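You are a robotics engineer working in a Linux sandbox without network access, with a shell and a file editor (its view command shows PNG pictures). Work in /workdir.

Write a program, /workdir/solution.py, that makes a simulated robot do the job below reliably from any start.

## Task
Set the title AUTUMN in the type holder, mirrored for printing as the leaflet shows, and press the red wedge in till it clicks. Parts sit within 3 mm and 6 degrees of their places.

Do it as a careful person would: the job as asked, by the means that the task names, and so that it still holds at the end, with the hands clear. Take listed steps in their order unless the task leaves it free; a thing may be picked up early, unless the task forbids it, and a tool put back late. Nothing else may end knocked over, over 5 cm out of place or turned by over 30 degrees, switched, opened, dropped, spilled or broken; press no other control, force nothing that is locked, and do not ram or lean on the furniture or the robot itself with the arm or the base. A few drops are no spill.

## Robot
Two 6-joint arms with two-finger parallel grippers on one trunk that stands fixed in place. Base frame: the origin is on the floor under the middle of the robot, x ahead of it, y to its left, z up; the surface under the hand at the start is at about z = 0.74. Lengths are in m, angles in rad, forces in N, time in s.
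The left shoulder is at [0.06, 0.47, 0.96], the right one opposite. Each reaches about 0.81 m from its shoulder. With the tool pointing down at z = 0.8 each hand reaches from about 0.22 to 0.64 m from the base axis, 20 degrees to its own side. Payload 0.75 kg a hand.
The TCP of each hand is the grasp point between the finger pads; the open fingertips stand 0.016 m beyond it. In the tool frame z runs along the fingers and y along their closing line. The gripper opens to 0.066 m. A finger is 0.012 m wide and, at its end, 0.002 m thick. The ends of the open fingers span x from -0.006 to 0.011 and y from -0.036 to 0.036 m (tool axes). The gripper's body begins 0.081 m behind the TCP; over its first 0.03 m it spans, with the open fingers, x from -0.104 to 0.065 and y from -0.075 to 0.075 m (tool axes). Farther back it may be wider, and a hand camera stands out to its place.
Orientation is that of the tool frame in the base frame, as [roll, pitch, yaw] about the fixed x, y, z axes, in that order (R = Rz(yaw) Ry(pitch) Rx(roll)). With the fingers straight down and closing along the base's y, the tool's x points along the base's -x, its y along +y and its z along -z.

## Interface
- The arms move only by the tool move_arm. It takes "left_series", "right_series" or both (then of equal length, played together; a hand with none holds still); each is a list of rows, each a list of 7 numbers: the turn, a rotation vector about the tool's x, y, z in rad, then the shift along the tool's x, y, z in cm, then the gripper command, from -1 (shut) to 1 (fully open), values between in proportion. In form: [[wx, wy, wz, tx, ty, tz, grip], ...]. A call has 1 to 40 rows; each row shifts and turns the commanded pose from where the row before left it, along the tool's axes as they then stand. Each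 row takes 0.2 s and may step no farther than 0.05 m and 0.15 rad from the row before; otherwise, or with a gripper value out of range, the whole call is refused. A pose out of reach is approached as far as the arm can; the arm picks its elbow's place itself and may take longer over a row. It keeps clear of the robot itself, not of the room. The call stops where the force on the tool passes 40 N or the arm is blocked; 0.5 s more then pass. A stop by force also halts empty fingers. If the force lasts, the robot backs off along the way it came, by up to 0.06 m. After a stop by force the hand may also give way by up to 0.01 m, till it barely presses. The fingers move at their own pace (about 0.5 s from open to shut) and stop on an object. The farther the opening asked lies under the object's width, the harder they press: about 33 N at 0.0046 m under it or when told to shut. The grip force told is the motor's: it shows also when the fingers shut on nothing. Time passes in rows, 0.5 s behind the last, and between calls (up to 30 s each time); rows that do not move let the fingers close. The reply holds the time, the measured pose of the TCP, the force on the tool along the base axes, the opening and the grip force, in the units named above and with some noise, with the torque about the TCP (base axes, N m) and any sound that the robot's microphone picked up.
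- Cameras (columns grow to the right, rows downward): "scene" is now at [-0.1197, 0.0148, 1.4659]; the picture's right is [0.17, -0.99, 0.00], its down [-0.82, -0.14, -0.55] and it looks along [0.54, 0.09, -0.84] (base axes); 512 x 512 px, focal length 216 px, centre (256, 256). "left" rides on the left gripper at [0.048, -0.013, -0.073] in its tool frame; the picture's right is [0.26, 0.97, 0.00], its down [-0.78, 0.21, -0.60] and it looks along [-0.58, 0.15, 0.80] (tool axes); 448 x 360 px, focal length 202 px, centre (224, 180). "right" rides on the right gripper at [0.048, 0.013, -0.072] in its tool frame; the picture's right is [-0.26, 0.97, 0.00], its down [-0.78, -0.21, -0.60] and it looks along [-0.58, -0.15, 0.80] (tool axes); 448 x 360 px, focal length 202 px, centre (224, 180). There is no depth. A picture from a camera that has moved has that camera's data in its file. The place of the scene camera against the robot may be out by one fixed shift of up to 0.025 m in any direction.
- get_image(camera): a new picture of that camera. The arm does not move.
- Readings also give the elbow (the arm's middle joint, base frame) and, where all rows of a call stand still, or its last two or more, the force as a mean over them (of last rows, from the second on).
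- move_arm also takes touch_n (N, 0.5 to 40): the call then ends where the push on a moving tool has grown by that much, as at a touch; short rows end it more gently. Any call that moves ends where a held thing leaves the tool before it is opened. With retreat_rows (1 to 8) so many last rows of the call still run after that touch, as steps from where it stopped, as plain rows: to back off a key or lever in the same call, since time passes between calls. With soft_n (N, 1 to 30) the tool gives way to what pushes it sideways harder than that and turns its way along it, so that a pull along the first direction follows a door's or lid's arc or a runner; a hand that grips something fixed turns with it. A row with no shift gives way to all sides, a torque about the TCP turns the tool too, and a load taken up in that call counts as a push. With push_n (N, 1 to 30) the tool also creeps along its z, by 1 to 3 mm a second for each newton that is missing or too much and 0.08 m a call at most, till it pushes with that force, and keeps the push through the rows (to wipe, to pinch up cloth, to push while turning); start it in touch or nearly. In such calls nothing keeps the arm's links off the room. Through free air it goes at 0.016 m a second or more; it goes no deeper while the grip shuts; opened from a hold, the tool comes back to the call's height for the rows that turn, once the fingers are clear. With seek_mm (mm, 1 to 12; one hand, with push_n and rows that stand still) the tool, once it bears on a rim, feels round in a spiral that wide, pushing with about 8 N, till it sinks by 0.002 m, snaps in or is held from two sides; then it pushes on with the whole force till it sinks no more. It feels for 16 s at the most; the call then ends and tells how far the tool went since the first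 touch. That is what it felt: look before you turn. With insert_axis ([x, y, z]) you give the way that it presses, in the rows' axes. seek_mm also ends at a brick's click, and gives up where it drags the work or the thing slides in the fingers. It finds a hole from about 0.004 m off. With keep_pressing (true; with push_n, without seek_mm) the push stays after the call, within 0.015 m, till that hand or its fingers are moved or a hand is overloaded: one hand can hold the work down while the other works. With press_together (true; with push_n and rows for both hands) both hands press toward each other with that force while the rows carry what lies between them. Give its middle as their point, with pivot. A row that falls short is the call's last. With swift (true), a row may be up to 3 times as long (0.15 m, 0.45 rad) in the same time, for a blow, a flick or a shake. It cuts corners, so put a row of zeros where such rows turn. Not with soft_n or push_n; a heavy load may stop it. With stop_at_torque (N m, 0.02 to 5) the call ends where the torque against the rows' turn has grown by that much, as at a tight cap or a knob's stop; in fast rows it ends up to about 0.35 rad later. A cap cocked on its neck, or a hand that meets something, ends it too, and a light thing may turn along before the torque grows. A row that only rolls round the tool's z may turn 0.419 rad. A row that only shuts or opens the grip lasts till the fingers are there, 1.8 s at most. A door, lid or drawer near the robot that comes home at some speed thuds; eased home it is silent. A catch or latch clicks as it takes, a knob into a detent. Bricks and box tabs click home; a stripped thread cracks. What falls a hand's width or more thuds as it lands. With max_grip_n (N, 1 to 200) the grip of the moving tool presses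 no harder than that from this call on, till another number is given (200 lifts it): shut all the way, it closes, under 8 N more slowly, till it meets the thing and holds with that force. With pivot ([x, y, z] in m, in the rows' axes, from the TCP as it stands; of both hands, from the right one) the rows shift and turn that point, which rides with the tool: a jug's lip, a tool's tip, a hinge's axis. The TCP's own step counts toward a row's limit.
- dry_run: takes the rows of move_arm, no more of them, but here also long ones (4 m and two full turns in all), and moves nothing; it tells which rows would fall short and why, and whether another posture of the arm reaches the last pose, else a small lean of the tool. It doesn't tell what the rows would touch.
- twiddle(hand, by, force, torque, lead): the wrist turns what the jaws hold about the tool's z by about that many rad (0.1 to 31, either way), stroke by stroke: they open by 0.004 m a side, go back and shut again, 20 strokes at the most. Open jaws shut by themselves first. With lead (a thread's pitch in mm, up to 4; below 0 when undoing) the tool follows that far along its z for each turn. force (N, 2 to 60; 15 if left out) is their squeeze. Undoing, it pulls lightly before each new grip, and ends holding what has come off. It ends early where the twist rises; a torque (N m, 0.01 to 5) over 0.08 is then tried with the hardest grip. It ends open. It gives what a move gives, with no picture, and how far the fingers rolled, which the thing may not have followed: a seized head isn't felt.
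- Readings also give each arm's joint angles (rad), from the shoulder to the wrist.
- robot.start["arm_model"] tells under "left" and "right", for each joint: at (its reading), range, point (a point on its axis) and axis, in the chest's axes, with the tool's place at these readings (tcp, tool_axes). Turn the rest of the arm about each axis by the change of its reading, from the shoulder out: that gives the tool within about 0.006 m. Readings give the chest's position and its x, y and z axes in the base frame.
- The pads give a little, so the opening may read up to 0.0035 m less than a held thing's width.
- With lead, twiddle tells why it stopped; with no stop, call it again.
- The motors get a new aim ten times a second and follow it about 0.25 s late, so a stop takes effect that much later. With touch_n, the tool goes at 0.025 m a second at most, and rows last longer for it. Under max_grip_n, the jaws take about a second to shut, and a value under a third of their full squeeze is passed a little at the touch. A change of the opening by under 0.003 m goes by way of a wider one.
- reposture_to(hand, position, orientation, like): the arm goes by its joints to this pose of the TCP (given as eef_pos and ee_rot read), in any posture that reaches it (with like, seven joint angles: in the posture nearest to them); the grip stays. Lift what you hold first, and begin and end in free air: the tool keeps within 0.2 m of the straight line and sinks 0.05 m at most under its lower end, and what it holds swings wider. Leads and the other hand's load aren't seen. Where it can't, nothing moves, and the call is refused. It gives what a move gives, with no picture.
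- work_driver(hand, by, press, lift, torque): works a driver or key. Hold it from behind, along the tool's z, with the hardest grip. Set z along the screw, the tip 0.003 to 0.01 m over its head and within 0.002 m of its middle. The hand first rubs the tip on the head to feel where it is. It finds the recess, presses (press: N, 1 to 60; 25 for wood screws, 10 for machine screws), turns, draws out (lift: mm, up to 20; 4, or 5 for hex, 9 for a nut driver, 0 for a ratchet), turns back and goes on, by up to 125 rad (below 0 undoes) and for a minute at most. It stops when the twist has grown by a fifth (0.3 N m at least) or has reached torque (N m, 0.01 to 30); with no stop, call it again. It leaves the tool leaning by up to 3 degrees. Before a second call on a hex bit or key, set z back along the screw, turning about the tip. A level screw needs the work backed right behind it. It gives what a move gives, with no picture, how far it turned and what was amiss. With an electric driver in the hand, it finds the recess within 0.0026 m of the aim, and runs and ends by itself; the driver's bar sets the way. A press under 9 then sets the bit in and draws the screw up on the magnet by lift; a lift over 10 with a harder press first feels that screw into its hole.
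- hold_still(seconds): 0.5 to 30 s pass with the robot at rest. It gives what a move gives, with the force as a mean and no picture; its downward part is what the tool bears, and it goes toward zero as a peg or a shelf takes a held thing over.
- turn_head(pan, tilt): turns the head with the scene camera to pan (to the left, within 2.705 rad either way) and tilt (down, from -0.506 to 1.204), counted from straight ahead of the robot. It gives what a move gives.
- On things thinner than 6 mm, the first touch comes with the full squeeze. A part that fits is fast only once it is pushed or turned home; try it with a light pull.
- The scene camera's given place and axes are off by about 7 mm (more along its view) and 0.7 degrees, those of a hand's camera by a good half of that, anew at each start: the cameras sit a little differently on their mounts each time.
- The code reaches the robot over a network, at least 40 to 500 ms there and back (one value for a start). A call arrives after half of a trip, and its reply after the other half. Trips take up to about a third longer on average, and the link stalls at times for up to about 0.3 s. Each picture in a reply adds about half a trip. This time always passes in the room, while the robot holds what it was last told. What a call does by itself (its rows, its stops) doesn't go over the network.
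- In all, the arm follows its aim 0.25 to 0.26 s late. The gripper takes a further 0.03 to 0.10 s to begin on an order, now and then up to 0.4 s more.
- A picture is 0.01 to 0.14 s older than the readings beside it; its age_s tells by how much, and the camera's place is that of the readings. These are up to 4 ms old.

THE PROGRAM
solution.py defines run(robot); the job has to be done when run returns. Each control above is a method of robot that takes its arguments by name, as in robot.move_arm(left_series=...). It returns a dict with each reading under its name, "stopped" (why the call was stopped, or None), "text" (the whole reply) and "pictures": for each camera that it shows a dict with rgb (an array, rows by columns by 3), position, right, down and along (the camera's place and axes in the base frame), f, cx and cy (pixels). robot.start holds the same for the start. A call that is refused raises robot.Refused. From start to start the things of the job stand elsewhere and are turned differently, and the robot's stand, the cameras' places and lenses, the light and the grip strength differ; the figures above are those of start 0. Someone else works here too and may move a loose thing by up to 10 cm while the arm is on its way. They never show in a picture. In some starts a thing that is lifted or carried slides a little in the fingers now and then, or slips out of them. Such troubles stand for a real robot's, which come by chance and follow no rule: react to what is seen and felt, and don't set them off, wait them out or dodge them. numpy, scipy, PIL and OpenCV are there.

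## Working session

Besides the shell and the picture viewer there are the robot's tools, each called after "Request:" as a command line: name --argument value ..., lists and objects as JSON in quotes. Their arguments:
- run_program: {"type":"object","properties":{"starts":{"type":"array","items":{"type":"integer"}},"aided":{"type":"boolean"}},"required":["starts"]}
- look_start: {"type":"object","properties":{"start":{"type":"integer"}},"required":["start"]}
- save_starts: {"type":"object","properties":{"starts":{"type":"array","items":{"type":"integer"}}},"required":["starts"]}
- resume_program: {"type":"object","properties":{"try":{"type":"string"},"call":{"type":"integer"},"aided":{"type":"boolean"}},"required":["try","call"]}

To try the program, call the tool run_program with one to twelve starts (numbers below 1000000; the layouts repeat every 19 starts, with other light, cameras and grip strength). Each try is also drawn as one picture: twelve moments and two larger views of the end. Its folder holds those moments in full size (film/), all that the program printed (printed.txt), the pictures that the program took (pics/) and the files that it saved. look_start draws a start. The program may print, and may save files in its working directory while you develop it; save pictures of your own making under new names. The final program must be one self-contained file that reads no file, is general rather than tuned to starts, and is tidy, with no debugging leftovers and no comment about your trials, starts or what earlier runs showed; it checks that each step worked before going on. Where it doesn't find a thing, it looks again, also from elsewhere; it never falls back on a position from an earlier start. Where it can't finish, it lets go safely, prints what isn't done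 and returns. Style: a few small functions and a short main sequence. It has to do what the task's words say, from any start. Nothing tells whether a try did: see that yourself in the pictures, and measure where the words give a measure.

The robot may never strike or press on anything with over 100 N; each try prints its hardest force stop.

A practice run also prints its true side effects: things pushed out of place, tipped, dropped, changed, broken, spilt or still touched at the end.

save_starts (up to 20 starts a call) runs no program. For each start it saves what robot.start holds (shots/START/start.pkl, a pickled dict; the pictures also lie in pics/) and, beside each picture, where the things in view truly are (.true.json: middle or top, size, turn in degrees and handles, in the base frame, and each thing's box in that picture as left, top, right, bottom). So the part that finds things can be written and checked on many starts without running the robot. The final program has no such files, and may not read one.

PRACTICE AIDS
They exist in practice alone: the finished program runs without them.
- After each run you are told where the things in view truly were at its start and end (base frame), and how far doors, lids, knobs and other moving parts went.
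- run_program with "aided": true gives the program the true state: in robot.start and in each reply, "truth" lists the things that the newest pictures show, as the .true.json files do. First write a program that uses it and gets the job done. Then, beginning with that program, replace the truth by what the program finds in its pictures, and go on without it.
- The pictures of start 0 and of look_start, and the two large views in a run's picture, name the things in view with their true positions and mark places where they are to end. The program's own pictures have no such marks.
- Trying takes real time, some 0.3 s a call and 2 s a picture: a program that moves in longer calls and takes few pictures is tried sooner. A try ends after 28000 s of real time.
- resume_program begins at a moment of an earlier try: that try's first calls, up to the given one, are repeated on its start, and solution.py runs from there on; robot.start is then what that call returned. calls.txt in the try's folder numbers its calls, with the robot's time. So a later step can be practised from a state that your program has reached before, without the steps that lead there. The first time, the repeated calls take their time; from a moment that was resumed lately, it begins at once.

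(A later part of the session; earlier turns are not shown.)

```bash
cd /workdir; cat src/p3*.py; cat src/p8*.py
```

```text
# ---------------------------------------------------------------- measuring in one picture

Fit = namedtuple("Fit", "pose rows misses matched count")
WINDOW, PLAY = 48, 8
LYING = spread((3, 3, 0.1), (0.1, 0.1, 4))


class View:
    """A hand camera's picture, balanced to grey, with its colour classes. Poses here are in the camera's frame."""

    def __init__(self, picture):
        rgb = picture["rgb"].astype(np.float32)
        pixels = rgb.reshape(-1, 3)[::7] + 1
        pale = pixels[np.ptp(pixels, axis=1) < 0.25 * pixels.max(1)]
        pale = pale[pale.sum(1) >= 0.6 * np.percentile(pale.sum(1), 95)]
        self.rgb = rgb / np.median(pale / pale.mean(1, keepdims=True), axis=0) * (160 / np.median(pale))
        self.rgb = self.rgb.astype(np.float32)
        self.focal, self.centre = picture["f"], np.array([picture["cx"], picture["cy"]]) - 0.5
        r, g, b = cv2.GaussianBlur(self.rgb, (0, 0), 0.6).transpose(2, 0, 1)
        self.warmth, self.redness = (r - b) / (r + 15), (r - 2 * g + b) / (r + 15)
        self.free, self.lit = np.ones(rgb.shape[:2], np.uint8), cv2.dilate(r, np.ones((5, 5))) > 30
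        relief = cv2.morphologyEx(g, cv2.MORPH_GRADIENT, np.ones((3, 3)))
        self.plain = (self.warmth < 0.16) & (g > 75) & (relief < 16)

    @property
    def bare(self):
        """The pixels that show an even, pale surface."""
        return self.plain * self.free

    def project(self, points):
        return points[..., :2] / np.maximum(points[..., 2:], 0.01) * self.focal + self.centre

    def sample(self, image, pixels):
        """Values of an image at these pixels, zero outside it."""
        u, v = np.round(pixels).astype(int).T
        inside = (u > 2) & (v > 2) & (u < image.shape[1] - 3) & (v < image.shape[0] - 3)
        return image[v * inside, u * inside] * inside

    def cover(self, points, margin):
        """Rules out the pixels behind the hull of these points."""
        hull = cv2.convexHull(np.round(self.project(points)).astype(np.int32))
        cv2.fillConvexPoly(self.free, hull, 0)
        cv2.polylines(self.free, [hull], True, 0, 2 * margin + 1)


def hidden(points, blockers):
    """Which points lie behind one of the (shape, pose) pairs."""
    behind = np.zeros(len(points), bool)
    for shape, T in blockers:
        eye, local = inv(T)[:3, 3], apply(inv(T), points)
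        for solid in shape.solids:
            passes = (solid + (0.1 * MM, -0.1 * MM) - local[..., None]) / (eye - local + 1e-12)[..., None]
            behind |= np.maximum(passes.min(2).max(1), 0) < np.minimum(passes.max(2).min(1), 1)
    return behind


def visible_edges(view, shape, T, blockers, masked):
    """The edge pieces that should show, and whether each lies on an outline or is a crease."""
    edges = shape.edges
    middle = edges[:, :2].mean(1)
    front = np.einsum("nfk,nk->nf", edges[:, 2:4], inv(T)[:3, 3] - middle) > 0
    outline = (front[:, 0] != front[:, 1]) | ~edges[:, 3].any(1)
    keep = outline | (front.all(1) & (edges[:, 4, 0] >= 0))
    ends = apply(T, edges[:, :2])
    pixels = view.project(ends)
    keep &= (ends[..., 2].min(1) > 0.025) & (norm(pixels[:, 0] - pixels[:, 1], axis=1) > 1.2)
    keep &= view.sample(view.free if masked else view.lit, pixels.mean(1)) > 0
    keep[keep] = ~hidden(ends[keep].reshape(-1, 3), blockers + [(shape, T)]).reshape(-1, 2).any(1)
    return edges[keep], outline[keep]


def find_edges(view, edges, outline, T, radius):
    """Looks across each piece for its step in colour: gives normals, the steps' places along them, and weights."""
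    ends = view.project(apply(T, edges[:, :2]))
    along, middle = ends[:, 1] - ends[:, 0], ends.mean(1)
    normal = along[:, ::-1] * (1, -1) / norm(along, axis=1, keepdims=True)
    outside = view.project(apply(T, edges[:, :2].mean(1) + MM * edges[:, 2:4].sum(1))) - middle
    normal *= np.where((outside * normal).sum(1, keepdims=True) < 0, -1, 1)
    offsets = np.arange(-2 * radius - 3, 2 * radius + 4) / 2
    xy = middle[:, None, None] + normal[:, None, None] * offsets[:, None, None] + along[:, None, None] * np.linspace(-0.35, 0.35, 4)[:, None]
    strip = cv2.remap(view.rgb, xy.reshape(len(edges), -1, 2).astype(np.float32), None, cv2.INTER_CUBIC, borderMode=cv2.BORDER_REPLICATE)
    profile = strip.reshape(len(edges), len(offsets), -1, 3).mean(2)
    fall = profile[:, :-2] - profile[:, 2:]
    signed = outline & edges[:, 4].any(1)
    contrast, coloured = np.abs(fall.mean(2)), edges[:, 4].sum(1, keepdims=True) > -0.1
    step = np.where(signed[:, None], np.einsum("nok,nk->no", fall, edges[:, 4]) + 0.3 * contrast * coloured, contrast)
    before, here, after = step[:, :-2], step[:, 1:-1], step[:, 2:]
    merit = np.minimum(here, 25) * (here >= before) * (here > after) * np.exp(-(offsets[2:-2] / radius) ** 2)
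    best = np.arange(len(edges)), merit.argmax(1)
    offset = offsets[2:-2][best[1]] + 0.25 * (before - after)[best] / np.minimum((before - 2 * here + after)[best], -1e-6)
    weight = np.minimum(here[best] / 12, 1) * (merit[best] > 2) * np.where(outline | ~edges[:, 4].any(1), 1, 0.4)
    return normal, (middle * normal).sum(1) + np.where(weight > 0, offset, 0), weight


def fit_edges(view, shape, guess, doubt, blockers, radii, masked=True):
    """Moves a shape from a guess (with that covariance) onto its edges in the picture."""
    T, stiffness = guess, inv(doubt)
    edges, outline = visible_edges(view, shape, T, blockers, masked)
    for n, radius in enumerate(radii):
        if n == len(radii) - 2:
            edges, outline = visible_edges(view, shape, T, blockers, masked)
        if len(edges) < 8:
            return Fit(guess, None, None, 0, 0)
        normal, place, weight = find_edges(view, edges, outline, T, radius)
        middle = edges[:, :2].mean(1)
        for scale in (radius / 2, radius / 3, radius / 4):
            points = apply(T, middle)
            miss = place - (view.project(points) * normal).sum(1)
            pull = np.c_[normal, -(normal * points[:, :2]).sum(1) / points[:, 2]] * view.focal / points[:, 2:] @ T[:3, :3]
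            trust = weight / np.sqrt(1 + (miss / scale) ** 2) / (0.3 + scale)
            rows, misses = np.c_[pull, np.cross(middle, pull)] * trust[:, None], miss * trust
            change = np.linalg.solve(rows.T @ rows + stiffness, rows.T @ misses - stiffness @ gap(guess, T))
            T = T @ pose(change[:3], change[3:])
    Q, R = np.linalg.qr(rows)
    # Edges along a direction say nothing of a slip that way, so the share that is matched is the worse of x's and y's.
    sharp = outline | ~edges[:, 4].any(1)
    say = (pull[:, :2] ** 2 / (np.square(pull).sum(1, keepdims=True) + 1e-9) + 0.02) * sharp[:, None]
    matched = ((weight > 0) & (np.abs(miss) < 0.9)) @ say / (say.sum(0) + 1e-9)
    return Fit(T, R, Q.T @ (misses - rows @ change), matched.min(), sharp.sum())


def best_fit(view, shape, guess, doubt, blockers, masked=True):
    """Fits from the guess and, unless that is plainly right, from beside it: parallel edges can mislead."""
    doubt = doubt + np.diag(spread(0.7, 0.5) ** 2)
    best = fit_edges(view, shape, guess, doubt, blockers, (5, 4, 3, 2, 2), masked)
    for axis in (1, 0) if masked else (2, 0, 1):
        sigma, way = np.sqrt(doubt[axis, axis]), np.eye(3)[axis]
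        if best.count >= 10 and (best.matched < 0.8 or sigma > 1.2 * MM):
            starts = [best.pose @ pose(way * (gap(best.pose, guess)[axis] + k * max(1.1 * sigma, 2 * MM))) for k in (-2, -1, 1, 2)]
            fits = [best] + [fit_edges(view, shape, start, doubt, blockers, (5, 4, 3, 2, 2), masked) for start in starts]
            best = max(fits, key=lambda fit: fit.matched - 0.01 * gap(guess, fit.pose) @ inv(doubt) @ gap(guess, fit.pose))
    return best


def tint_of(view, kind):
    return view.redness if kind == "wedge" else view.warmth * (view.redness < 0.3)


def evidence(tint, faintest=0.4):
    """From +1 where a pixel has a part's tint to -1 where it hasn't, measured against the strongest tint nearby."""
    return np.clip((tint / np.maximum(cv2.dilate(tint, np.ones((7, 7))), faintest) - 0.5) * 4, -1, 1)


def sketch(shape, T, to_window):
    """For each pixel of a small window, its shares of the part's sides, its top and its letter."""
    def pixels(points):
        return np.round((to_window(apply(T, points)) * 3 + 1) * 16).astype(np.int32)

    canvas = np.zeros((3 * WINDOW, 3 * WINDOW, 3), np.uint8)
    cv2.fillConvexPoly(canvas, cv2.convexHull(pixels(shape.corners)), (255, 0, 0), shift=4)
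    cv2.fillConvexPoly(canvas, cv2.convexHull(pixels(shape.corners[shape.corners[:, 2] > 0.015])), (0, 255, 0), shift=4)
    for layer in shape.glyph:
        cv2.fillPoly(canvas, [pixels(line) for line in layer], (0, 0, 255), shift=4)
    return cv2.resize(canvas, (WINDOW, WINDOW), interpolation=cv2.INTER_AREA).astype(np.float32) / 255


def match_sketches(view, guesses, usable):
    """Slides each (kind, pose) guess over one spot of the picture: gives (gain, kind, pose), the best first."""
    kind, T = guesses[0]
    centre = apply(T, SHAPES[kind].corners.mean(0))
    zoom = WINDOW / 0.054 * centre[2] ** 2 / view.focal / norm(centre)
    corner = view.project(centre) * zoom - WINDOW / 2
    shift = np.float32([[zoom, 0, PLAY - corner[0]], [0, zoom, PLAY - corner[1]]])
    tint, red, weight = (cv2.warpAffine(image.astype(np.float32), shift, (WINDOW + 2 * PLAY,) * 2)
                         for image in (tint_of(view, kind), view.rgb[..., 0], usable))
    colour = evidence(tint, 0.3)
    light = np.clip((red / np.percentile(np.r_[red[colour * weight > 0], 1], 85) - 0.7) / 0.15, -1, 1)
    ink = -light * np.where(light < 0, 1, np.maximum(colour, 0.3))
    seen = np.dstack([colour, np.minimum(colour, light), ink]).astype(np.float32) * weight[..., None]
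    found = []
    for kind, T in guesses:
        drawn = sketch(SHAPES[kind], T, lambda points: view.project(points) * zoom - corner)
        _, gain, _, best = cv2.minMaxLoc(cv2.matchTemplate(seen, drawn, cv2.TM_CCORR))
        found.append((gain, kind, pose(np.r_[np.subtract(best, PLAY) / zoom * centre[2] / view.focal, 0]) @ T))
    return sorted(found, key=lambda entry: -entry[0])


def read_off(view, guesses, usable, blockers):
    """Picks, of many (kind, pose) guesses for one spot, the one that both colours and edges bear out. Gives its kind and fit."""
    rough = [(kind, fit_edges(view, SHAPES[kind], T, np.diag(spread(3, (2, 2, 5)) ** 2), blockers, (3, 2, 2)))
             for _, kind, T in match_sketches(view, guesses, usable)[:5]]
    enough = max(fit.matched for _, fit in rough) - 0.1
    _, kind, T = match_sketches(view, [(kind, fit.pose) for kind, fit in rough if fit.matched >= enough], usable)[0]
    return kind, fit_edges(view, SHAPES[kind], T, np.diag(spread(3, 2) ** 2), blockers, (2, 2, 2))


def fit_in_all(sights, shape, T):
    """Fits a part at about this pose in each (view, camera, blockers). Gives the mean score, and the pose from the best fit."""
    fits = [(fit_edges(view, shape, inv(camera) @ T, np.diag(spread(4, 5 if sights[1:] else 10) ** 2), blockers, (5, 3, 2, 2)), camera)
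            for view, camera, blockers in sights]
    fit, camera = max(fits, key=lambda entry: entry[0].matched * (entry[0].count > 20))
    return np.mean([fit.count * (fit.matched - 0.6) for fit, _ in fits]), camera @ fit.pose


def best_in_all(sights, shape, guesses, count):
    return sorted((fit_in_all(sights, shape, T) for T in guesses), key=lambda entry: -entry[0])[:count]


def any_way(shape, point):
    """Poses of a part's box about a point: on each face, flat or tilted."""
    tilts = [np.eye(4)] + [turn(angle * DEG) for turn in (roll, pitch) for angle in (-22, 22)]
    return [pose(point) @ yaw(angle * DEG) @ tilt @ face @ pose(-shape.corners.mean(0))
            for angle in range(0, 180, 15) for tilt in tilts for face in FACES[:3]]


def laid_flat(shape, T):
    """The nearest pose in which a part lies flat on the table."""
    axis, middle = T[:3, np.abs(T[2, :3]).argmax()], apply(T, shape.corners.mean(0))
    axis = axis * np.sign(axis[2])
    T = pose(middle, np.cross(axis, (0, 0, 1)) / np.sinc(np.arccos(min(axis[2], 1)) / np.pi)) @ pose(-middle) @ T
    return up(TABLE - apply(T, shape.corners)[:, 2].min()) @ T


def which_way_up(sights, shape, guesses):
    """The best of these poses and of their quarter turns, with its score and its doubt. Lying flat on the table is likeliest."""
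    middle = pose(shape.corners.mean(0))
    for count in (2, 1):
        guesses = [T @ middle @ turn @ inv(middle) for _, T in best_in_all(sights, shape, guesses, count) for turn in QUARTER_TURNS]
    score, T = best_in_all(sights, shape, guesses, 1)[0]
    flat_score, flat = best_in_all(sights, shape, [laid_flat(shape, guess) for guess in guesses], 1)[0]
    if flat_score > 0.75 * score and abs(apply(flat, shape.corners)[:, 2].min() - TABLE) < 0.007:
        return flat_score, laid_flat(shape, flat), LYING
    return score, T, spread(3, 4)


def blobs(mask, smallest=25):
    """Middles and areas of the patches of a mask."""
    mask = cv2.morphologyEx(mask.astype(np.uint8), cv2.MORPH_CLOSE, np.ones((3, 3)))
    _, _, stats, middles = cv2.connectedComponentsWithStats(mask)
    return [(middle, area) for middle, area in zip(middles[1:], stats[1:, 4]) if area >= smallest]


# ---------------------------------------------------------------- getting about and looking

def pointing(position, turn, lean):
    """The tool pointing down, turned about the vertical; a positive lean swings its tip toward the camera's side."""
    return pose(position) @ yaw(turn) @ pitch(np.pi + lean)


HOVER = 0.032
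STEEP, SLANT = (0, -0.064, 0.147), (0, -0.015, 0.165)    # where a camera has the point that it looks at
PARKING = {side: pointing((0.27, -0.36 * s, TABLE + 0.22), 0, 0) for side, s in SIGN.items()}


def travel(world, arm, target, opening=None):
    """Takes a hand to a pose by the lowest way that is clear, with the other hand parked."""
    for other in world.arms:
        if other is not arm and not other.parked and target is not PARKING[arm.side]:
            park(world, other)
    world.active, arm.parked = arm, False
    heights, points = world.heights(), hand_points(max(arm.opening, opening or 0))
    for thing in world.held(arm):
        points = np.vstack([points, apply(thing.local(), thing.shape.corners)])
    ways = []
    for rise in (0, 0.015, 0.03, 0.05, 0.08, 0.12, 0.17):
        over, back = up(min(rise, 0.03)), pose((-0.3 * max(rise - 0.03, 0), 0, rise))
        way = [arm.angles(T) for T in (over @ arm.pose(), back @ arm.pose(), back @ target, over @ target, target)]
        room = min(clearance(heights, arm.pose(q), points) for q in np.linspace(*way[1:3], int(norm(way[2] - way[1]) / 0.03) + 2))
        if rise == 0 or min(arm.reserve(back @ arm.pose()), arm.reserve(back @ target)) > -0.02:
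            ways.append((min(room, 0.012) - rise / 100, way))
        if room > 0.012:
            break
    if opening and not world.held(arm):
        arm.grip = min(opening / 0.033 - 1, 1.0)
    arm.follow(max(ways, key=lambda entry: entry[0])[1])
    if norm(gap(arm.pose(), target)[:3]) > 0.018:
        arm.follow([arm.angles(target)])


def lift(arm, height=HOVER):
    arm.follow([arm.angles(up(height) @ arm.pose())], pace=0.015)


def park(world, arm):
    travel(world, arm, PARKING[arm.side])
    arm.parked = True


def look_at(world, point, vary=0, side=None):
    """Takes a picture of a point from above, from the handiest place (vary > 0 gives others), or aslant from a given side."""
    heights, choices = world.heights(), []
    turns, leans, aim = (range(0, 360, 30), (0, 15, 30), STEEP) if side is None else ((side - 25, side, side + 25), (0, -10), SLANT)
    for arm, turn, lean in itertools.product(world.arms, turns, leans):
        T = pointing((0, 0, 0), turn * DEG, lean * DEG)
        T[:3, 3] = np.r_[point[:2], TABLE] - apply(T @ arm.mount(), aim)
        overhang = apply(T, (0, 0, -HAND))[0] - point[0]
        if arm.reserve(T) > 0.05 and clearance(heights, T, hand_points(0.066)) > 0.025 and (overhang < 0 or side is not None):
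            choices.append((norm(arm.angles(T) - arm.q) + 2 * (arm is not world.active), arm, T))
    if choices:
        _, arm, T = sorted(choices, key=lambda choice: choice[0])[4 * vary % len(choices)]
        travel(world, arm, T, 0.066)
        return world.look(arm)


Shot = namedtuple("Shot", "view arm q opening")


def overview(world, arm, vary):
    """Takes pictures of one half of the table from well above it; vary (-1 to 1) shifts the places."""
    shots, s = [], SIGN[arm.side]
    for x, turn, lean, opening in ((0.3, -10, 3, 0.066), (0.37, 10, -8, 0.05), (0.41, -5, -22, 0.066)):
        place = (x - 0.015 * abs(vary), -s * (0.13 - 0.03 * vary), TABLE + 0.19 + 0.03 * abs(vary))
        travel(world, arm, pointing(place, s * (turn + 10 * vary) * DEG, lean * DEG), opening)
        shots.append(Shot(world.photo(arm), arm, arm.q, arm.opening))
    # The fingers are the one thing that is dark in the same place in both wide-open pictures.
    both = copy.copy(shots[0].view)
    both.rgb = np.maximum(shots[0].view.rgb, shots[-1].view.rgb)
    world.measure_fingers(both, arm)
    return shots


def replay(world, shots):
    """Gives each shot's view and arm, with the arm taken as standing where it then stood."""
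    now = [(arm, arm.q, arm.opening) for arm in world.arms]
    try:
        for view, arm, q, opening in shots:
            arm.stand(q, opening)
            yield view, arm
    finally:
        for arm, q, opening in now:
            arm.stand(q, opening)


def survey(world):
    """Finds afresh the holder, the leaflet behind it, the parts, and whatever else stands on the table."""
    vary = (0, 1, -1)[world.setbacks % 3]
    shots = [shot for arm in sorted(world.arms, key=lambda arm: arm is not world.active) for shot in overview(world, arm, vary)]
    world.forget()
    for view, arm in replay(world, shots):
        world.mask_fingers(view, arm)
        world.level(view, arm)
    if not any([world.find_holder(view, arm) for view, arm in replay(world, shots)]):
        raise Setback("the holder isn't to be seen")
    world.anchor()
    world.table.find_leaflet([(view, arm.camera()) for view, arm in replay(world, shots)], world.holder.pose()[:3, 3])
    for view, arm in replay(world, shots):
        world.study(view, arm)
    world.table.mark_out()


def find_stray(world, view, kind, place):
    """If a picture shows a part that has fallen over or lies on the holder, looks at it from all sides to learn how it lies."""
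    shape, sights, guesses = SHAPES[kind], [world.sight(view, world.active)], world.stray_guesses(view, world.active, kind, place)
    if not guesses:
        return
    place = apply(guesses[0], shape.corners.mean(0))
    for side in (0, 90, 180, 270):
        if view := look_at(world, place, side=side):
            sights.append(world.sight(view, world.active))
            guesses += world.stray_guesses(view, world.active, kind, place)
    score, T, doubt = which_way_up(sights, shape, guesses)
    if score > 6 and all(norm(other.pose()[:2, 3] - place[:2]) > 0.02 for other in world.loose()):
        part = Thing(world.belief, kind, T)
        part.put(T, doubt)
        part.clarity = CLEAR
        world.parts.append(part)
        look_at(world, place)


def search(world, kind):
    """Looks closely where a part was last, and at whatever is unread or was read from afar, till one more such part is found."""
    places = [] if world.last_place is None else [world.last_place, world.holder.pose()[:3, 3]]
    places += [MAP_CORNER + middle * MM for middle, area in blobs(world.table.clutter()) if area < 2500]
    places += [part.pose()[:2, 3] for part in sorted(world.loose(), key=lambda part: part.clarity) if part.clarity < 1000]
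    known = len(world.loose(kind))
    for place in places:
        view = look_at(world, place, world.setbacks)
        if view and len(world.loose(kind)) <= known:
            find_stray(world, view, kind, place)
        if len(world.loose(kind)) > known:
            return
    raise Setback(f"the {kind} isn't to be seen")
```

```bash
cd /workdir; cat src/p6*.py src/p7*.py
```

```text
# ---------------------------------------------------------------- the things on the table

FINGER_HULL = [*FINGER_BACK, *FINGER_FRONT, (-3, 0, 16), (7, 0, 16), (-31, 8, -65), (16, 18, -26), (6, 70, -34), (-31, 70, -65)]
GOOD_MATCH, CLEAR = 0.6, 1400
PAD, IN_HAND = np.array([0.002, 0, 0.011]), spread((1.5, 0.45, 1.5), (1, 5, 1))


def clarity(view, T):
    """Pixels per metre on a level face at this pose, up to what is enough for reading it."""
    return min(view.focal * np.sqrt(abs(T[:3, 2] @ T[:3, 3]) / max(T[2, 3], 0.03) ** 3), CLEAR)


def on_table(T):
    return pose((T[0, 3], T[1, 3], TABLE)) @ yaw(np.arctan2(T[1, 0], T[0, 0]))


def hold(arm, part, T):
    """Takes a part as held at this pose in the tool's frame, but squared up between the pads."""
    axis = T[:3, np.abs(T[1, :3]).argmax()]
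    middle = apply(T, (0, 0, 0.015))
    part.put(pose(middle * (1, 0, 1), np.cross(axis * np.sign(axis[1]), (0, 1, 0))) @ pose(-middle) @ T, IN_HAND, arm)


class World:
    def __init__(self, robot):
        self.belief, self.table, self.sounds = Belief(), Table(), []
        self.arms = [Arm(robot, side, self.belief, self.sounds) for side in SIGN]
        self.robot, self.active, self.holder, self.parts = robot, None, None, []
        self.row_checked, self.setbacks, self.last_place, self.wedge_upright = True, 0, None, True

    def things(self):
        return self.parts + [self.holder] * (self.holder is not None)

    def held(self, arm=None):
        return [part for part in self.parts if part.parent in ([arm] if arm else self.arms)]

    def lying(self):
        return [thing for thing in self.things() if thing.parent not in self.arms]

    def loose(self, kind=None):
        return [part for part in self.parts if not part.parent and kind in (None, part.kind)]

    def row(self):
        """The parts that are set in the holder, from the brass stop on."""
        return sorted((part for part in self.parts if part.parent is self.holder is not None), key=lambda part: -part.local()[0, 3])

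    def holder_shows(self):
        return any(thing.seen for thing in self.row() + [self.holder])

    def heights(self, but=None):
        """The map of heights without one part. To get at a stray one, the fingers may brush the holder."""
        heights = self.table.heights([thing for thing in self.lying() if thing is not but])
        return np.maximum(heights - 0.004, 0) if but and but.is_stray() else heights

    def forget(self):
        """Drops what was learnt of the arms and the table, in case it was wrong. The row and what is held stay known."""
        self.table, self.parts = Table(), [part for part in self.parts if part.parent]
        for arm in self.arms:
            self.belief.blur(arm.cols, ARM_ERRORS, keep=0)
        if self.holder:
            self.holder.put(self.holder.pose(), ON_TABLE)
        for thing in self.things():
            thing.seen = False

    def lose(self, part):
        """Forgets a part that may now lie any way up, but for where to look for it."""
        self.parts.remove(part)
        self.last_place = part.pose()[:3, 3]
        self.wedge_upright &= part.kind != "wedge"

    def anchor(self):
        """Counts all places from the holder's, so that the table's maps stay true while the arms' errors are learnt."""
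        change = np.eye(len(self.belief.x))
        for axis in (0, 1):
            places = [thing.own[axis] for thing in self.things() if not thing.parent] + [arm.cols[6 + axis] for arm in self.arms]
            change[places, self.holder.own[axis]] -= 1
        self.belief.P = change @ self.belief.P @ change.T

    def latched(self):
        """Whether the wedge was heard to click in, and hasn't been heard to come loose since."""
        heard = " ".join(self.sounds)
        return heard.rfind("snap") > heard.rfind("pop")

    def photo(self, arm):
        return View(self.robot.get_image(camera=arm.side)["pictures"][arm.side])

    def mask_fingers(self, view, arm):
        self.measure_fingers(view, arm)
        for s in (-1, 1):
            view.cover(apply(inv(arm.mount()), finger_points(FINGER_HULL, arm.opening, s) * MM), 3)

    def level(self, view, arm):
        """Learns how a camera truly stands over the table from the near blocks, which are hard to mistake."""
        for part in self.loose():
            self.follow(view, arm, part)
        self.find_parts(view, arm, list(GLYPHS), 0.45)

    def study(self, view, arm):
        """Brings all things and the table's map up to date with a picture. Parts come first: they are harder to mistake."""
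        for part in self.held(arm):
            if not self.follow(view, arm, part):
                self.find_in_hand(view, arm, part)
        missed = [part for part in self.lying() if part is not self.holder and not self.follow(view, arm, part)]
        if self.holder and self.follow(view, arm, self.holder) or self.find_holder(view, arm):
            for part in missed:
                self.follow(view, arm, part)
        self.find_parts(view, arm, list(GLYPHS))
        if self.wedge_upright:    # one picture doesn't tell which way up it is
            self.find_parts(view, arm, ["wedge"])
        self.parts = [part for part in self.parts if part.parent or part.seen or not self.is_gone(view, arm, part)]
        known = view.free - self.unexplained(view, arm, [thing for thing in self.lying() if thing.seen])
        self.table.add(view, arm.camera(), self.lying(), known)

    def look(self, arm):
        view = self.photo(arm)
        self.mask_fingers(view, arm)
        self.study(view, arm)
        return view

    def observation(self, arm, thing):
        """How a thing's pose in the arm's camera follows from the errors, and from which."""
        return lambda: inv(arm.camera()) @ thing.pose(), np.unique(np.r_[arm.cols, arm.mount_cols, thing.cols])

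    def blockers(self, arm, but=None, held=False):
        return [(thing.shape, inv(arm.camera()) @ thing.pose()) for thing in (self.held(arm) if held else self.things()) if thing is not but]

    def absorb(self, arm, thing, fit):
        far = norm(fit.pose[:3, 3])
        return self.belief.absorb(*self.observation(arm, thing), fit, spread(0.1 + 2 * far, 0.15 if thing is self.holder else 0.7))

    def measure_fingers(self, view, arm):
        """Finds how the camera sits against the empty fingers."""
        observation = lambda: inv(arm.mount()), arm.mount_cols
        guess, _, doubt = self.belief.expect(*observation)
        unsure = np.sqrt(np.trace(doubt[:3, :3]))
        if unsure > 0.3 * MM and not self.held(arm):
            shifts = grid((0, -4, 4), (0, -4, 4), (0, -8, 8))[:27 if unsure > 3 * MM else 1] * MM
            shape, doubt = fingers_shape(arm.opening), doubt + np.diag(spread(0.3, 0.1) ** 2)
            fits = [fit_edges(view, shape, pose(shift) @ guess, doubt, [], (14, 10, 6, 3, 2, 2)) for shift in shifts]
            fit = max(fits, key=lambda fit: fit.matched)
            if fit.matched > GOOD_MATCH:
                self.belief.absorb(*observation, fit, spread(0.25, 0.1))

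    def expected(self, arm, thing):
        """A thing's pose in the arm's camera with its covariance, and whether that is sure enough to look for it there."""
        guess, _, doubt = self.belief.expect(*self.observation(arm, thing))
        return guess, doubt, np.trace(doubt[:3, :3]) < (10 * MM) ** 2

    def follow(self, view, arm, thing):
        """Measures a known thing near where it is expected."""
        thing.seen = False
        if view.sample(np.ones_like(view.free), view.project(apply(inv(arm.camera()) @ thing.pose(), thing.shape.corners))).any():
            guess, doubt, sure = self.expected(arm, thing)
            if sure:
                fit = best_fit(view, thing.shape, guess, doubt, self.blockers(arm, thing), thing.parent is not arm)
                thing.seen = fit.matched > GOOD_MATCH and fit.count > (12 if thing.parent else 20) and self.absorb(arm, thing, fit)
        return thing.seen

    def find_in_hand(self, view, arm, part):
        """Looks for a held part that has slid or turned between the pads."""
        starts = [pose(PAD + (x * MM, 0, z * MM), (0, turn * DEG, 0)) @ pose(-PAD) @ part.local()
                  for x, z, turn in grid((-5, 0, 5), (-4, 0, 4, 8), range(-45, 46, 15))]
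        doubt = np.diag(spread(3, (1, 8, 1)) ** 2)
        fits = [fit_edges(view, part.shape, inv(arm.mount()) @ T, doubt, [], (5, 4, 3, 2, 2), False) for T in starts]
        fit = max(fits, key=lambda fit: fit.matched)
        if fit.matched > GOOD_MATCH and fit.count > 10:
            hold(arm, part, arm.mount() @ fit.pose)
            part.seen = self.absorb(arm, part, fit)

    def on_level(self, view, arm, pixel, height):
        """The point at that height over the table that a pixel shows; None if that is no place for work."""
        camera = arm.camera()
        ray = camera[:3, :3] @ np.r_[(pixel - view.centre) / view.focal, 1]
        point = camera[:3, 3] + ray * (TABLE + height - camera[2, 3]) / ray[2]
        within = 0.15 < point[0] < 0.7 and abs(point[1]) < 0.5 and at(self.table.leaflet, point) == 0
        return point if within and ray[2] < -0.5 * norm(ray) else None

    def holder_guesses(self, view, arm):
        """Poses of the holder that suit a red and a brass patch at its length from each other, or else one such patch."""
        ends = [[point for middle, _ in blobs(mask * view.free) if (point := self.on_level(view, arm, middle, 0.021)) is not None]
                for mask in (view.redness > 0.35, (view.redness < -0.07) & (view.warmth > 0.4))]
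        length = (STOP + END) * MM
        for red, brass in itertools.product(*ends):
            if abs(norm(brass - red) - length) < 0.025:
                yield pose((red + brass) / 2 - (0, 0, 0.021)) @ yaw(np.arctan2(*(brass - red)[1::-1]))
        for x, points in zip((-length / 2, length / 2), ends if self.holder else ()):
            for shift in (point - apply(self.holder.pose(), (x, 0, 0.021)) for point in points):
                if norm(shift) < 0.04:
                    yield pose(shift) @ self.holder.pose()

    def find_holder(self, view, arm):
        doubt = np.diag(spread((4, 4, 1.5), (0.6, 0.6, 2)) ** 2)
        for guess in self.holder_guesses(view, arm):
            inside = [(part.shape, inv(arm.camera()) @ guess @ part.local()) for part in self.row()]
            fit = best_fit(view, SHAPES["holder"], inv(arm.camera()) @ guess, doubt, inside + self.blockers(arm, held=True))
            if fit.matched > 0.7 and fit.count > 60:
                known, self.holder = self.holder, self.holder or Thing(self.belief, "holder", guess)
                self.holder.seen = known and self.absorb(arm, known, fit) or self.place(arm, self.holder, fit)
                return self.holder.seen
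        return False

    def place(self, arm, thing, fit):
        """Takes a thing as lying on the table where a fit shows it."""
        thing.put(on_table(arm.camera() @ fit.pose), ON_TABLE)
        return self.absorb(arm, thing, fit)

    def unexplained(self, view, arm, things, points=()):
        """The free pixels that none of these things, and none of these sets of points, covers."""
        free, view.free = view.free, view.free.copy()
        for thing in things:
            view.cover(apply(inv(arm.camera()) @ thing.pose(), thing.shape.corners), 2 if thing.seen or self.expected(arm, thing)[2] else 25)
        for corners in points:
            view.cover(apply(inv(arm.camera()), corners), 2)
        usable, view.free = view.free, free
        return usable

    def patches(self, view, arm, kind, usable):
        """The patches of a part's colour and about its size: their middles in the picture and over the table."""
        for middle, area in blobs((evidence(tint_of(view, kind)) > 0) * usable):
            point = self.on_level(view, arm, middle, 0.014)
            if point is not None:
                depth = apply(inv(arm.camera()), point)
                if 200 < area * depth[2] ** 3 / norm(depth) / (MM * view.focal) ** 2 < 2400:
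                    yield middle, point

    def find_parts(self, view, arm, kinds, farthest=0.7):
        """Reads the patches of these parts' colour that no known thing accounts for."""
        known = [thing for thing in self.things() if thing.parent or thing is self.holder
                 or thing.seen and thing.clarity > 0.75 * clarity(view, inv(arm.camera()) @ thing.pose())]
        usable = self.unexplained(view, arm, known)
        for _, point in self.patches(view, arm, kinds[0], usable):
            if point[0] < farthest:
                self.read_part(view, arm, kinds, np.r_[point[:2], TABLE], usable)

    def sight(self, view, arm):
        return view, arm.camera(), self.blockers(arm)

    def stray_guesses(self, view, arm, kind, place):
        """Poses in which a part that has fallen near a place would suit a patch that nothing accounts for, the best first."""
        heights, guesses = Table().heights(self.lying()), []
        for middle, point in self.patches(view, arm, kind, self.unexplained(view, arm, self.parts, self.holder.solids()[-2:])):
            point = self.on_level(view, arm, middle, 0.012 + min(at(heights, point), 0.023))
            if point is not None and norm(point[:2] - place[:2]) < 0.1:
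                guesses += any_way(SHAPES[kind], point)
        return [T for score, T in best_in_all([self.sight(view, arm)], SHAPES[kind], guesses, 4) if score > 4]

    def read_part(self, view, arm, kinds, point, usable):
        """Finds which part lies at a point, and how. A reading from a clearer view isn't overruled."""
        to_camera = inv(arm.camera())
        clear = clarity(view, to_camera @ pose(point))
        old = next((part for part in self.loose() if part.kind in kinds and norm(part.pose()[:2, 3] - point[:2]) < 0.024), None)
        if old and clear < 0.8 * old.clarity:
            kinds = [old.kind]
        guesses = [(kind, to_camera @ pose(point) @ yaw(angle * DEG)) for kind in kinds for angle in range(0, 360, 12)]
        blockers = [(thing.shape, to_camera @ thing.pose()) for thing in self.things() if thing.seen and thing is not old]
        kind, fit = read_off(view, guesses, usable, blockers)
        if fit.matched < 0.7 or view.sample(view.free, view.project(apply(fit.pose, SHAPES[kind].corners))).mean() < 0.8:
            return
        for part in self.loose(kind):
            if kind == "wedge" and abs(gap(to_camera @ part.pose(), fit.pose)[5]) > np.pi / 2:
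                part.base = part.base @ yaw(np.pi)
            if (part is old or not part.seen) and self.absorb(arm, part, fit):
                part.seen, part.clarity = True, max(clear, part.clarity)
                return
        part = old or Thing(self.belief, kind, np.eye(4))
        part.kind, part.clarity, part.seen = kind, clear, self.place(arm, part, fit)
        if part.seen and not old:
            self.parts.append(part)

    def is_gone(self, view, arm, part):
        """Whether the place of a part is in plain view and shows nothing of its colour."""
        points = apply(inv(arm.camera()) @ part.pose(), (part.shape.corners * 3 + part.shape.corners.mean(0)) / 4)
        pixels = view.project(points)
        in_view = (view.sample(view.free, pixels) > 0) & ~hidden(points, self.blockers(arm, part))
        tinted = view.sample(evidence(tint_of(view, part.kind)), pixels) > 0
        return in_view.all() and points[:, 2].max() < 0.3 and tinted.mean() < 0.2 and self.expected(arm, part)[2]


# ---------------------------------------------------------------- free space

MAP_CORNER, MAP_SIZE = np.array([0.0, -0.7]), (1400, 800)    # cells of 1 mm; rows run along y
CLUTTER_HEIGHT, WALL_HEIGHT, LEAFLET_SLOPE = 0.075, 1.0, np.tan(26 * DEG)
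ROBOT_FRONT, ROBOT_HEIGHT = 0.2, 0.095                       # the plate that the robot stands on


def cells(points):
    """Column and row on the table's map."""
    return np.clip(np.round((points[..., :2] - MAP_CORNER) / MM).astype(np.int32), 0, np.array(MAP_SIZE[::-1]) - 1)


def at(table_map, points):
    column, row = cells(np.asarray(points)).T
    return table_map[row, column]


def onto_table(view, camera, image):
    """An image laid onto the table's map; zero where the camera doesn't see the table."""
    to_camera = inv(camera) @ np.array([[MM, 0, MAP_CORNER[0]], [0, MM, MAP_CORNER[1]], [0, 0, TABLE], [0, 0, 1]])
    lens = np.array([[view.focal, 0, view.centre[0]], [0, view.focal, view.centre[1]], [0, 0, 1]])
    laid = cv2.warpPerspective(image.astype(np.float32), lens @ to_camera[:3], MAP_SIZE[::-1], flags=cv2.WARP_INVERSE_MAP | cv2.INTER_LINEAR)
    depth = to_camera[2, 0] * np.arange(MAP_SIZE[1]) + to_camera[2, 1] * np.arange(MAP_SIZE[0])[:, None] + to_camera[2, 2]
    return laid * ((depth > 0.03) & (depth < 0.5))


class Table:
    """Maps of the table: its extent, where it was seen bare, where there is room for a part, and how high the leaflet stands."""

    def __init__(self):
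        self.extent, self.bare, self.roomy = np.zeros((3, *MAP_SIZE), np.uint8)
        self.leaflet = np.zeros(MAP_SIZE, np.float32)

    def find_leaflet(self, shots, holder):
        """Finds the line behind the holder that best parts the grey table from the cream paper."""
        column, row = cells(holder)
        cream = np.full(MAP_SIZE, 0.05)
        for view, camera in shots:
            bare, warmth = onto_table(view, camera, view.bare) > 0.9, onto_table(view, camera, view.warmth)
            grey = warmth[:, :column + 30][bare[:, :column + 30]]
            if len(grey) > 1000:
                cream += bare * np.clip((warmth - np.median(grey)) / 0.022 - 1, -1, 1)
        behind = cream[:, column + 260::-1].cumsum(1)[:, ::-1]
        lines, rows = grid(column + np.arange(30, 230), np.arange(-0.1, 0.105, 0.01)), np.arange(-130, 131, 2)
        foot, slant = lines[behind[row + rows, np.round(lines[:, :1] + lines[:, 1:] * rows).astype(int)].sum(1).argmax()]
        beyond = np.arange(MAP_SIZE[1]) - foot - slant * (np.arange(MAP_SIZE[0])[:, None] - row)
        self.leaflet = np.maximum(beyond * MM / LEAFLET_SLOPE, 0).astype(np.float32)

    def add(self, view, camera, things, known):
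        """Enters what a picture shows. Known things, and the pixels that they cover, count as bare table."""
        laid = (onto_table(view, camera, view.bare) > 0.5).astype(np.uint8)
        for thing in things:
            draw_hull(laid, apply(thing.pose(), thing.shape.corners), 1, 8)
        self.bare |= laid | (onto_table(view, camera, known) > 0.5)
        self.roomy |= (cv2.distanceTransform(laid, cv2.DIST_L2, 3) > 24) & (self.leaflet == 0)

    def mark_out(self):
        """Takes the room seen so far for the table's extent. To the right it goes on out of sight; to the left a wall joins the leaflet."""
        if not self.roomy.any():
            raise Setback("the table isn't to be seen")
        seen = cv2.findNonZero(self.roomy)
        cv2.fillConvexPoly(self.extent, cv2.convexHull(np.vstack([seen, seen * np.int32([1, 0])])), 1)
        beside = self.leaflet[seen[..., 1].max() + 15:]
        beside[beside > 0] = WALL_HEIGHT

    def clutter(self):
        """Where something unknown stands, or may stand."""
        return cv2.morphologyEx(self.extent & ~self.bare, cv2.MORPH_OPEN, np.ones((13, 13)))

    def heights(self, things):
        """A map of how high things stand over the table."""
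        heights = np.zeros(MAP_SIZE, np.float32)
        heights[:, :round(ROBOT_FRONT / MM)] = ROBOT_HEIGHT
        for corners in sorted((corners for thing in things for corners in thing.solids()), key=lambda corners: corners[:, 2].max()):
            draw_hull(heights, corners, corners[:, 2].max() - TABLE, 2)
        return np.maximum(np.maximum(heights, self.leaflet), cv2.dilate(self.clutter(), np.ones((17, 17))) * np.float32(CLUTTER_HEIGHT))


def draw_hull(table_map, points, value, margin):
    hull = cv2.convexHull(cells(points))
    cv2.fillConvexPoly(table_map, hull, value)
    cv2.polylines(table_map, [hull], True, value, 2 * margin)


FINGER_SECTIONS = [(16, -3.5, 7.5, 3), (8, -6, 9, 6.5), (0, -9, 11, 10), (-12, -13, 13, 15), (-30, -19, 17, 25), (-55, -28, 24, 40)]
FINGER = np.vstack([grid(np.linspace(back, front, 4), (0, thick), [z]) for z, back, front, thick in FINGER_SECTIONS])
HAND_BODY = MM * np.vstack([grid((-30, 0, 30), np.linspace(-75, 75, 9), (-81, -111)),      # the fingers' rail
                            grid((45, 68), (-30, 0, 30), (-70, -111)),                     # the camera
                            grid([-104], (-24, 0, 24), (-92, -115)), grid([-65], (-24, 0, 24), [-81]),
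                            grid((-40, 0, 40), (-45, 0, 45), (-150, -200, -240))])         # the wrist


def hand_points(opening, tips=True):
    """Points on the hand's outside, in the tool's frame."""
    finger = FINGER if tips else FINGER[FINGER[:, 2] < -20]
    return np.vstack([HAND_BODY] + [finger_points(finger, opening, s) * MM for s in (-1, 1)])


def clearance(heights, T, points):
    """How high these points of the tool stay over whatever is under them."""
    points = apply(T, points)
    return (points[:, 2] - TABLE - at(heights, points)).min()
```

```bash
cd /workdir; ls; ls runs 2>/dev/null | tail -15; cat dev/tr.py; cat dev/debug.py | head -120
```

```text
__pycache__
dev
pics
runs
shots
solution.py
src
src_bak1
src_bak2
src_bak3
src_bak4
src_bak5
start0
025_start2025
025_start2026
025_start2027
025_start2028
026_start158255
026_start241641
026_start329696
026_start361668
026_start384170
026_start619464
026_start655802
026_start854815
026_start906300
026_start956850
027_start655802
# tr.py run [from_look to_look] : trace with truth (in holder frame) of the parts near the holder at each look
exec(open('/workdir/dev/rep.py').read())
import re
run=sys.argv[1]; a,b=(int(x) for x in sys.argv[2:4]); L=loadlog(run); on=a==0
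def truth_line(e):
    tr=e['truth'] or []; h=[t for t in tr if t['name']=='type holder']
    if not h: return ''
    H=pose((*h[0]['centre'][:2],0.74))@yaw(h[0]['yaw']*DEG); s=''
    for t in tr:
        if 'block' in t['name'] or 'wedge' in t['name']:
            p=apply(inv(H),t['centre'])*1e3; k='w' if 'wedge' in t['name'] else t['name'][7].upper()
            if abs(p[0])<110 and abs(p[1])<30 or p[2]>16 or t.get('tilt',0)>3: s+=' %s(%.0f %.0f %.0f y%.0f t%.0f)'%(k,p[0],p[1],p[2]-(9.75 if k=='w' else 11.5),(t['yaw']-h[0]['yaw']+180)%360-180,t.get('tilt',0))
    return s
for l in open(f'runs/{run}/trace.txt'):
    m=re.match(r'  look (\d+)',l)
    if m:
        n=int(m[1]); on=a<=n<=b
    if on and 'follow ask' not in l:
        l=re.sub(r' \d+\.\ds',' ',l.rstrip()); l=re.sub(r' \w+-[01]\.\d\d/1?\d(?= )','',l)
        print(l[:260])
        if m: print('        TRUE',truth_line(L['log'][n]))


# ======================================================== development only
import pickle, time, os, traceback
np.set_printoptions(suppress=True, linewidth=200, precision=3)
import builtins
TRACE=open('trace.txt','w')
def print(*a,**k):
    builtins.print(*a,file=TRACE,flush=True)
    t=' '.join(map(str,a))
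    if not t.startswith((' ','>','left joints','right joints')): builtins.print(t[-400:])
def draw(w,arm,view,rgb,s=2):
    o=cv2.resize(np.ascontiguousarray((255*(rgb/255.)**0.7).astype(np.uint8)),None,fx=s,fy=s,interpolation=cv2.INTER_CUBIC)
    c,_=cv2.findContours(cv2.resize(view.free,None,fx=s,fy=s,interpolation=0),cv2.RETR_LIST,cv2.CHAIN_APPROX_SIMPLE); cv2.drawContours(o,c,-1,(0,0,255),1)
    for t in w.things():
        T=inv(arm.camera())@t.pose()
        e,ol=visible_edges(view,t.shape,T,w.blockers(arm,t),t.parent is not arm)
        for p in view.project(apply(T,e[:,:2].mean(1))): cv2.circle(o,tuple(int(x) for x in ((p+.5)*s-.5)*16),16,(0,255,0) if t.seen else (255,0,255),-1,cv2.LINE_AA,4)
        if len(e):
            p=view.project(T[:3,3])*s; f=DBG['fits'].get(id(t))
            cv2.putText(o,t.kind+(' %.2f'%f.matched if f else ''),(int(np.clip(p[0],0,800))+20,int(np.clip(p[1],40,700))-20),0,0.6,(255,255,0),2)
    return o
DBG=dict(n=0,calls=0,fits={},truth=None,log=[])
def mmdeg(g): return '['+' '.join('%.1f'%x for x in g/spread(1,1))+']'
def snapshot(w):
    return pickle.dumps(dict(x=w.belief.x,P=w.belief.P.astype(np.float64),active=w.active and w.active.side,
        arms=[{k:v for k,v in vars(a).items() if k not in('belief','robot','reply','sounds')} for a in w.arms],
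        things=[dict({k:v for k,v in vars(t).items() if k not in('belief','parent','grip')},grip=getattr(t,'grip',None) and (t.grip.arm.side,*t.grip[1:]),parent=t.parent and (t.parent.side if isinstance(t.parent,Arm) else 'holder')) for t in w.things()]))
_vinit=View.__init__
def vinit(v,pic): _vinit(v,pic); v.pic=pic; v.fits={}; v.call=DBG['calls']; v.truth=DBG['truth']; DBG['view']=v
View.__init__=vinit
_winit=World.__init__
def winit(w,r): _winit(w,r); DBG['world']=w
World.__init__=winit
_bf=best_fit
def best_fit(*a,**k): DBG['last']=_bf(*a,**k); return DBG['last']
_fo=World.follow
def fo(w,view,arm,t):
    DBG['last']=None; DBG['view']=view; r=_fo(w,view,arm,t)
    if DBG['last'] is not None: view.fits[id(t)]=DBG['last']
    return r
World.follow=fo
_ab=World.absorb
def ab(w,arm,t,fit): DBG['view'].fits[id(t)]=fit; return _ab(w,arm,t,fit)
World.absorb=ab
_mf=World.mask_fingers
def mf(w,v,arm): DBG['view']=v; _mf(w,v,arm)
World.mask_fingers=mf
_study=World.study
def study(w,view,arm):
    n=DBG['n']; DBG['n']+=1; t0=time.time(); pic=view.pic; DBG['view']=view; view.tool=arm.pose(); view.before=snapshot(w)
    DBG['log'].append(dict(n=n,call=view.call,side=arm.side,before=view.before,truth=view.truth,png=cv2.imencode('.png',pic['rgb'])[1],f=pic['f'],cx=pic['cx'],cy=pic['cy']))
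    _study(w,view,arm); F=DBG['fits']=view.fits
    print('  look',n,'call',view.call,arm.side[0],'%.1fs'%(time.time()-t0),' '.join('%s%s%.2f/%d'%(t.kind,'+' if t.seen else '-',F[id(t)].matched,F[id(t)].count) for t in w.things() if id(t) in F and F[id(t)].count),'jump',mmdeg(gap(view.tool,arm.pose())),
        *['| held in holder '+mmdeg(gap(w.holder.pose(),t.pose()))+' in hand '+mmdeg(w.belief.x[t.own]) for t in w.held(arm) if w.holder and norm(t.pose()[:2,3]-w.holder.pose()[:2,3])<0.09])
    cv2.imwrite('v%03d.jpg'%n,draw(w,arm,view,pic['rgb'])[...,::-1],[cv2.IMWRITE_JPEG_QUALITY,88])
World.study=study
class Spy:
    def __init__(s,r): s.r=r; s.start=r.start; s.Refused=r.Refused
    def __getattr__(s,name):
        def f(**kw):
            out=getattr(s.r,name)(**kw); DBG['calls']+=1
            if out.get('truth'): DBG['truth']=out['truth']
            odd=[l for l in out.get('text','').split('\n') if not l.startswith(('left_','right_','left j','right j','time_s','chest','head pan','stops so far')) and name!='get_image']
            if out.get('stopped') or odd: print('!! call',DBG['calls'],str(odd)[:200])
            return out
        return f
_cr=check_row
def check_row(w):
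    n=DBG['n']; _cr(w)
    print('  row',w.row_checked,*['%s%s'%(p.kind[0],mmdeg(gap(np.eye(4),p.local()))) for p in w.row()])
_fih=World.find_in_hand
def fih(w,view,arm,p):
    T=p.local(); _fih(w,view,arm,p); print('!! find_in_hand look',DBG['n']-1,p.kind,p.seen,mmdeg(gap(T,p.local())))
World.find_in_hand=fih
_rs=World.stray_guesses
def rs(w,view,arm,kind,place):
    out=_rs(w,view,arm,kind,place); print('  strays look',DBG['n']-1,kind,len(out)); return out
World.stray_guesses=rs
_ww=which_way_up
def which_way_up(*a):
    s,T,d=_ww(*a); print('  way up %.1f at %s up %s z %s'%(s,T[:3,3],T[2,:3].round(2),T[:3,2].round(2))); return s,T,d
_settle=Arm.settle
def settle(a,target,point=np.eye(4),*k,**kw):
    c=DBG['calls']; e0=gap(target,a.pose()@point); r=_settle(a,target,point,*k,**kw)
    if VERBOSE: print('    settle',DBG['calls']-c,'' if np.abs(gap(target,a.pose()@point)/k[0]).max()<1 else 'FAIL','from',mmdeg(e0),'to',mmdeg(gap(target,a.pose()@point)),'F',a.force)
    return r
Arm.settle=settle
_follow=Arm.follow
def follow(a,path,*k,**kw):
    q0,a0=a.q,a.aim; _follow(a,path,*k,**kw)
    DBG['moves'].append((DBG['calls'],a.side,q0,path,a.q,a0,a.aim,a.sag.copy()))
    if VERBOSE>1: print('      follow ask',((path[-1]-q0)*1e3).round(1),'miss',((a.q-path[-1])*1e3).round(1),'play',((a.aim-a.q-a.sag)*1e3).round().astype(int))
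Arm.follow=follow
DBG['moves']=[]
VERBOSE=2
def traced(name):
    f=globals().get(name)
    if f is None: return
    def g(*a,**k):
        print('>',name,'call',DBG['calls'],*[np.array(x)*1e3 if type(x) is tuple else x.kind if isinstance(x,Thing) else ('%s lean %d open %d'%(x.arm.side,round(np.degrees(np.arcsin(np.clip(x.tool[2,0],-1,1)))),x.opening*1e3)) if type(x).__name__=='Grip' else x if isinstance(x,str) else x[:3,3] if getattr(x,'shape',None)==(4,4) else '' for x in a])
        try: return f(*a,**k)
        except Setback as e:
            print('  SETBACK in',name,':',e); raise
    globals()[name]=g
for _n in('survey','search','pick','put_down','set_part','poke','press_down','carry','recover','find_stray','withdraw','look_at','plan','press_wedge','check_row'): traced(_n)
def dreport(w):
    for t in w.things():
        T=t.pose(); print('  ',t.kind,T[:3,3],'yaw %.1f'%np.degrees(np.arctan2(T[1,0],T[0,0])),'clar %d'%t.clarity,'in holder '+mmdeg(gap(np.eye(4),t.local())) if t.parent and t.parent is w.holder else '')
    for a in w.arms:
        e=w.belief.x[a.cols]; print(' ',a.side,'joints',(e[:6]/DEG).round(1),'base',mmdeg(e[6:12]),'tool',mmdeg(e[12:18]),'mount',mmdeg(w.belief.x[a.mount_cols]))
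_run=run
def run(robot):
    t0=time.time()
    try: _run(Spy(robot))
    except Exception: print('CRASH',traceback.format_exc())
    w=DBG.get('world')
    if w:
        dreport(w); m=np.dstack([np.clip(w.heights()*3000,0,255),w.table.roomy*60,np.clip(w.heights()*3000,0,255)]).astype(np.uint8)
        cv2.imwrite('map.png',np.ascontiguousarray(m[200:1200,150:750].transpose(1,0,2)[::-1,::-1]))
```

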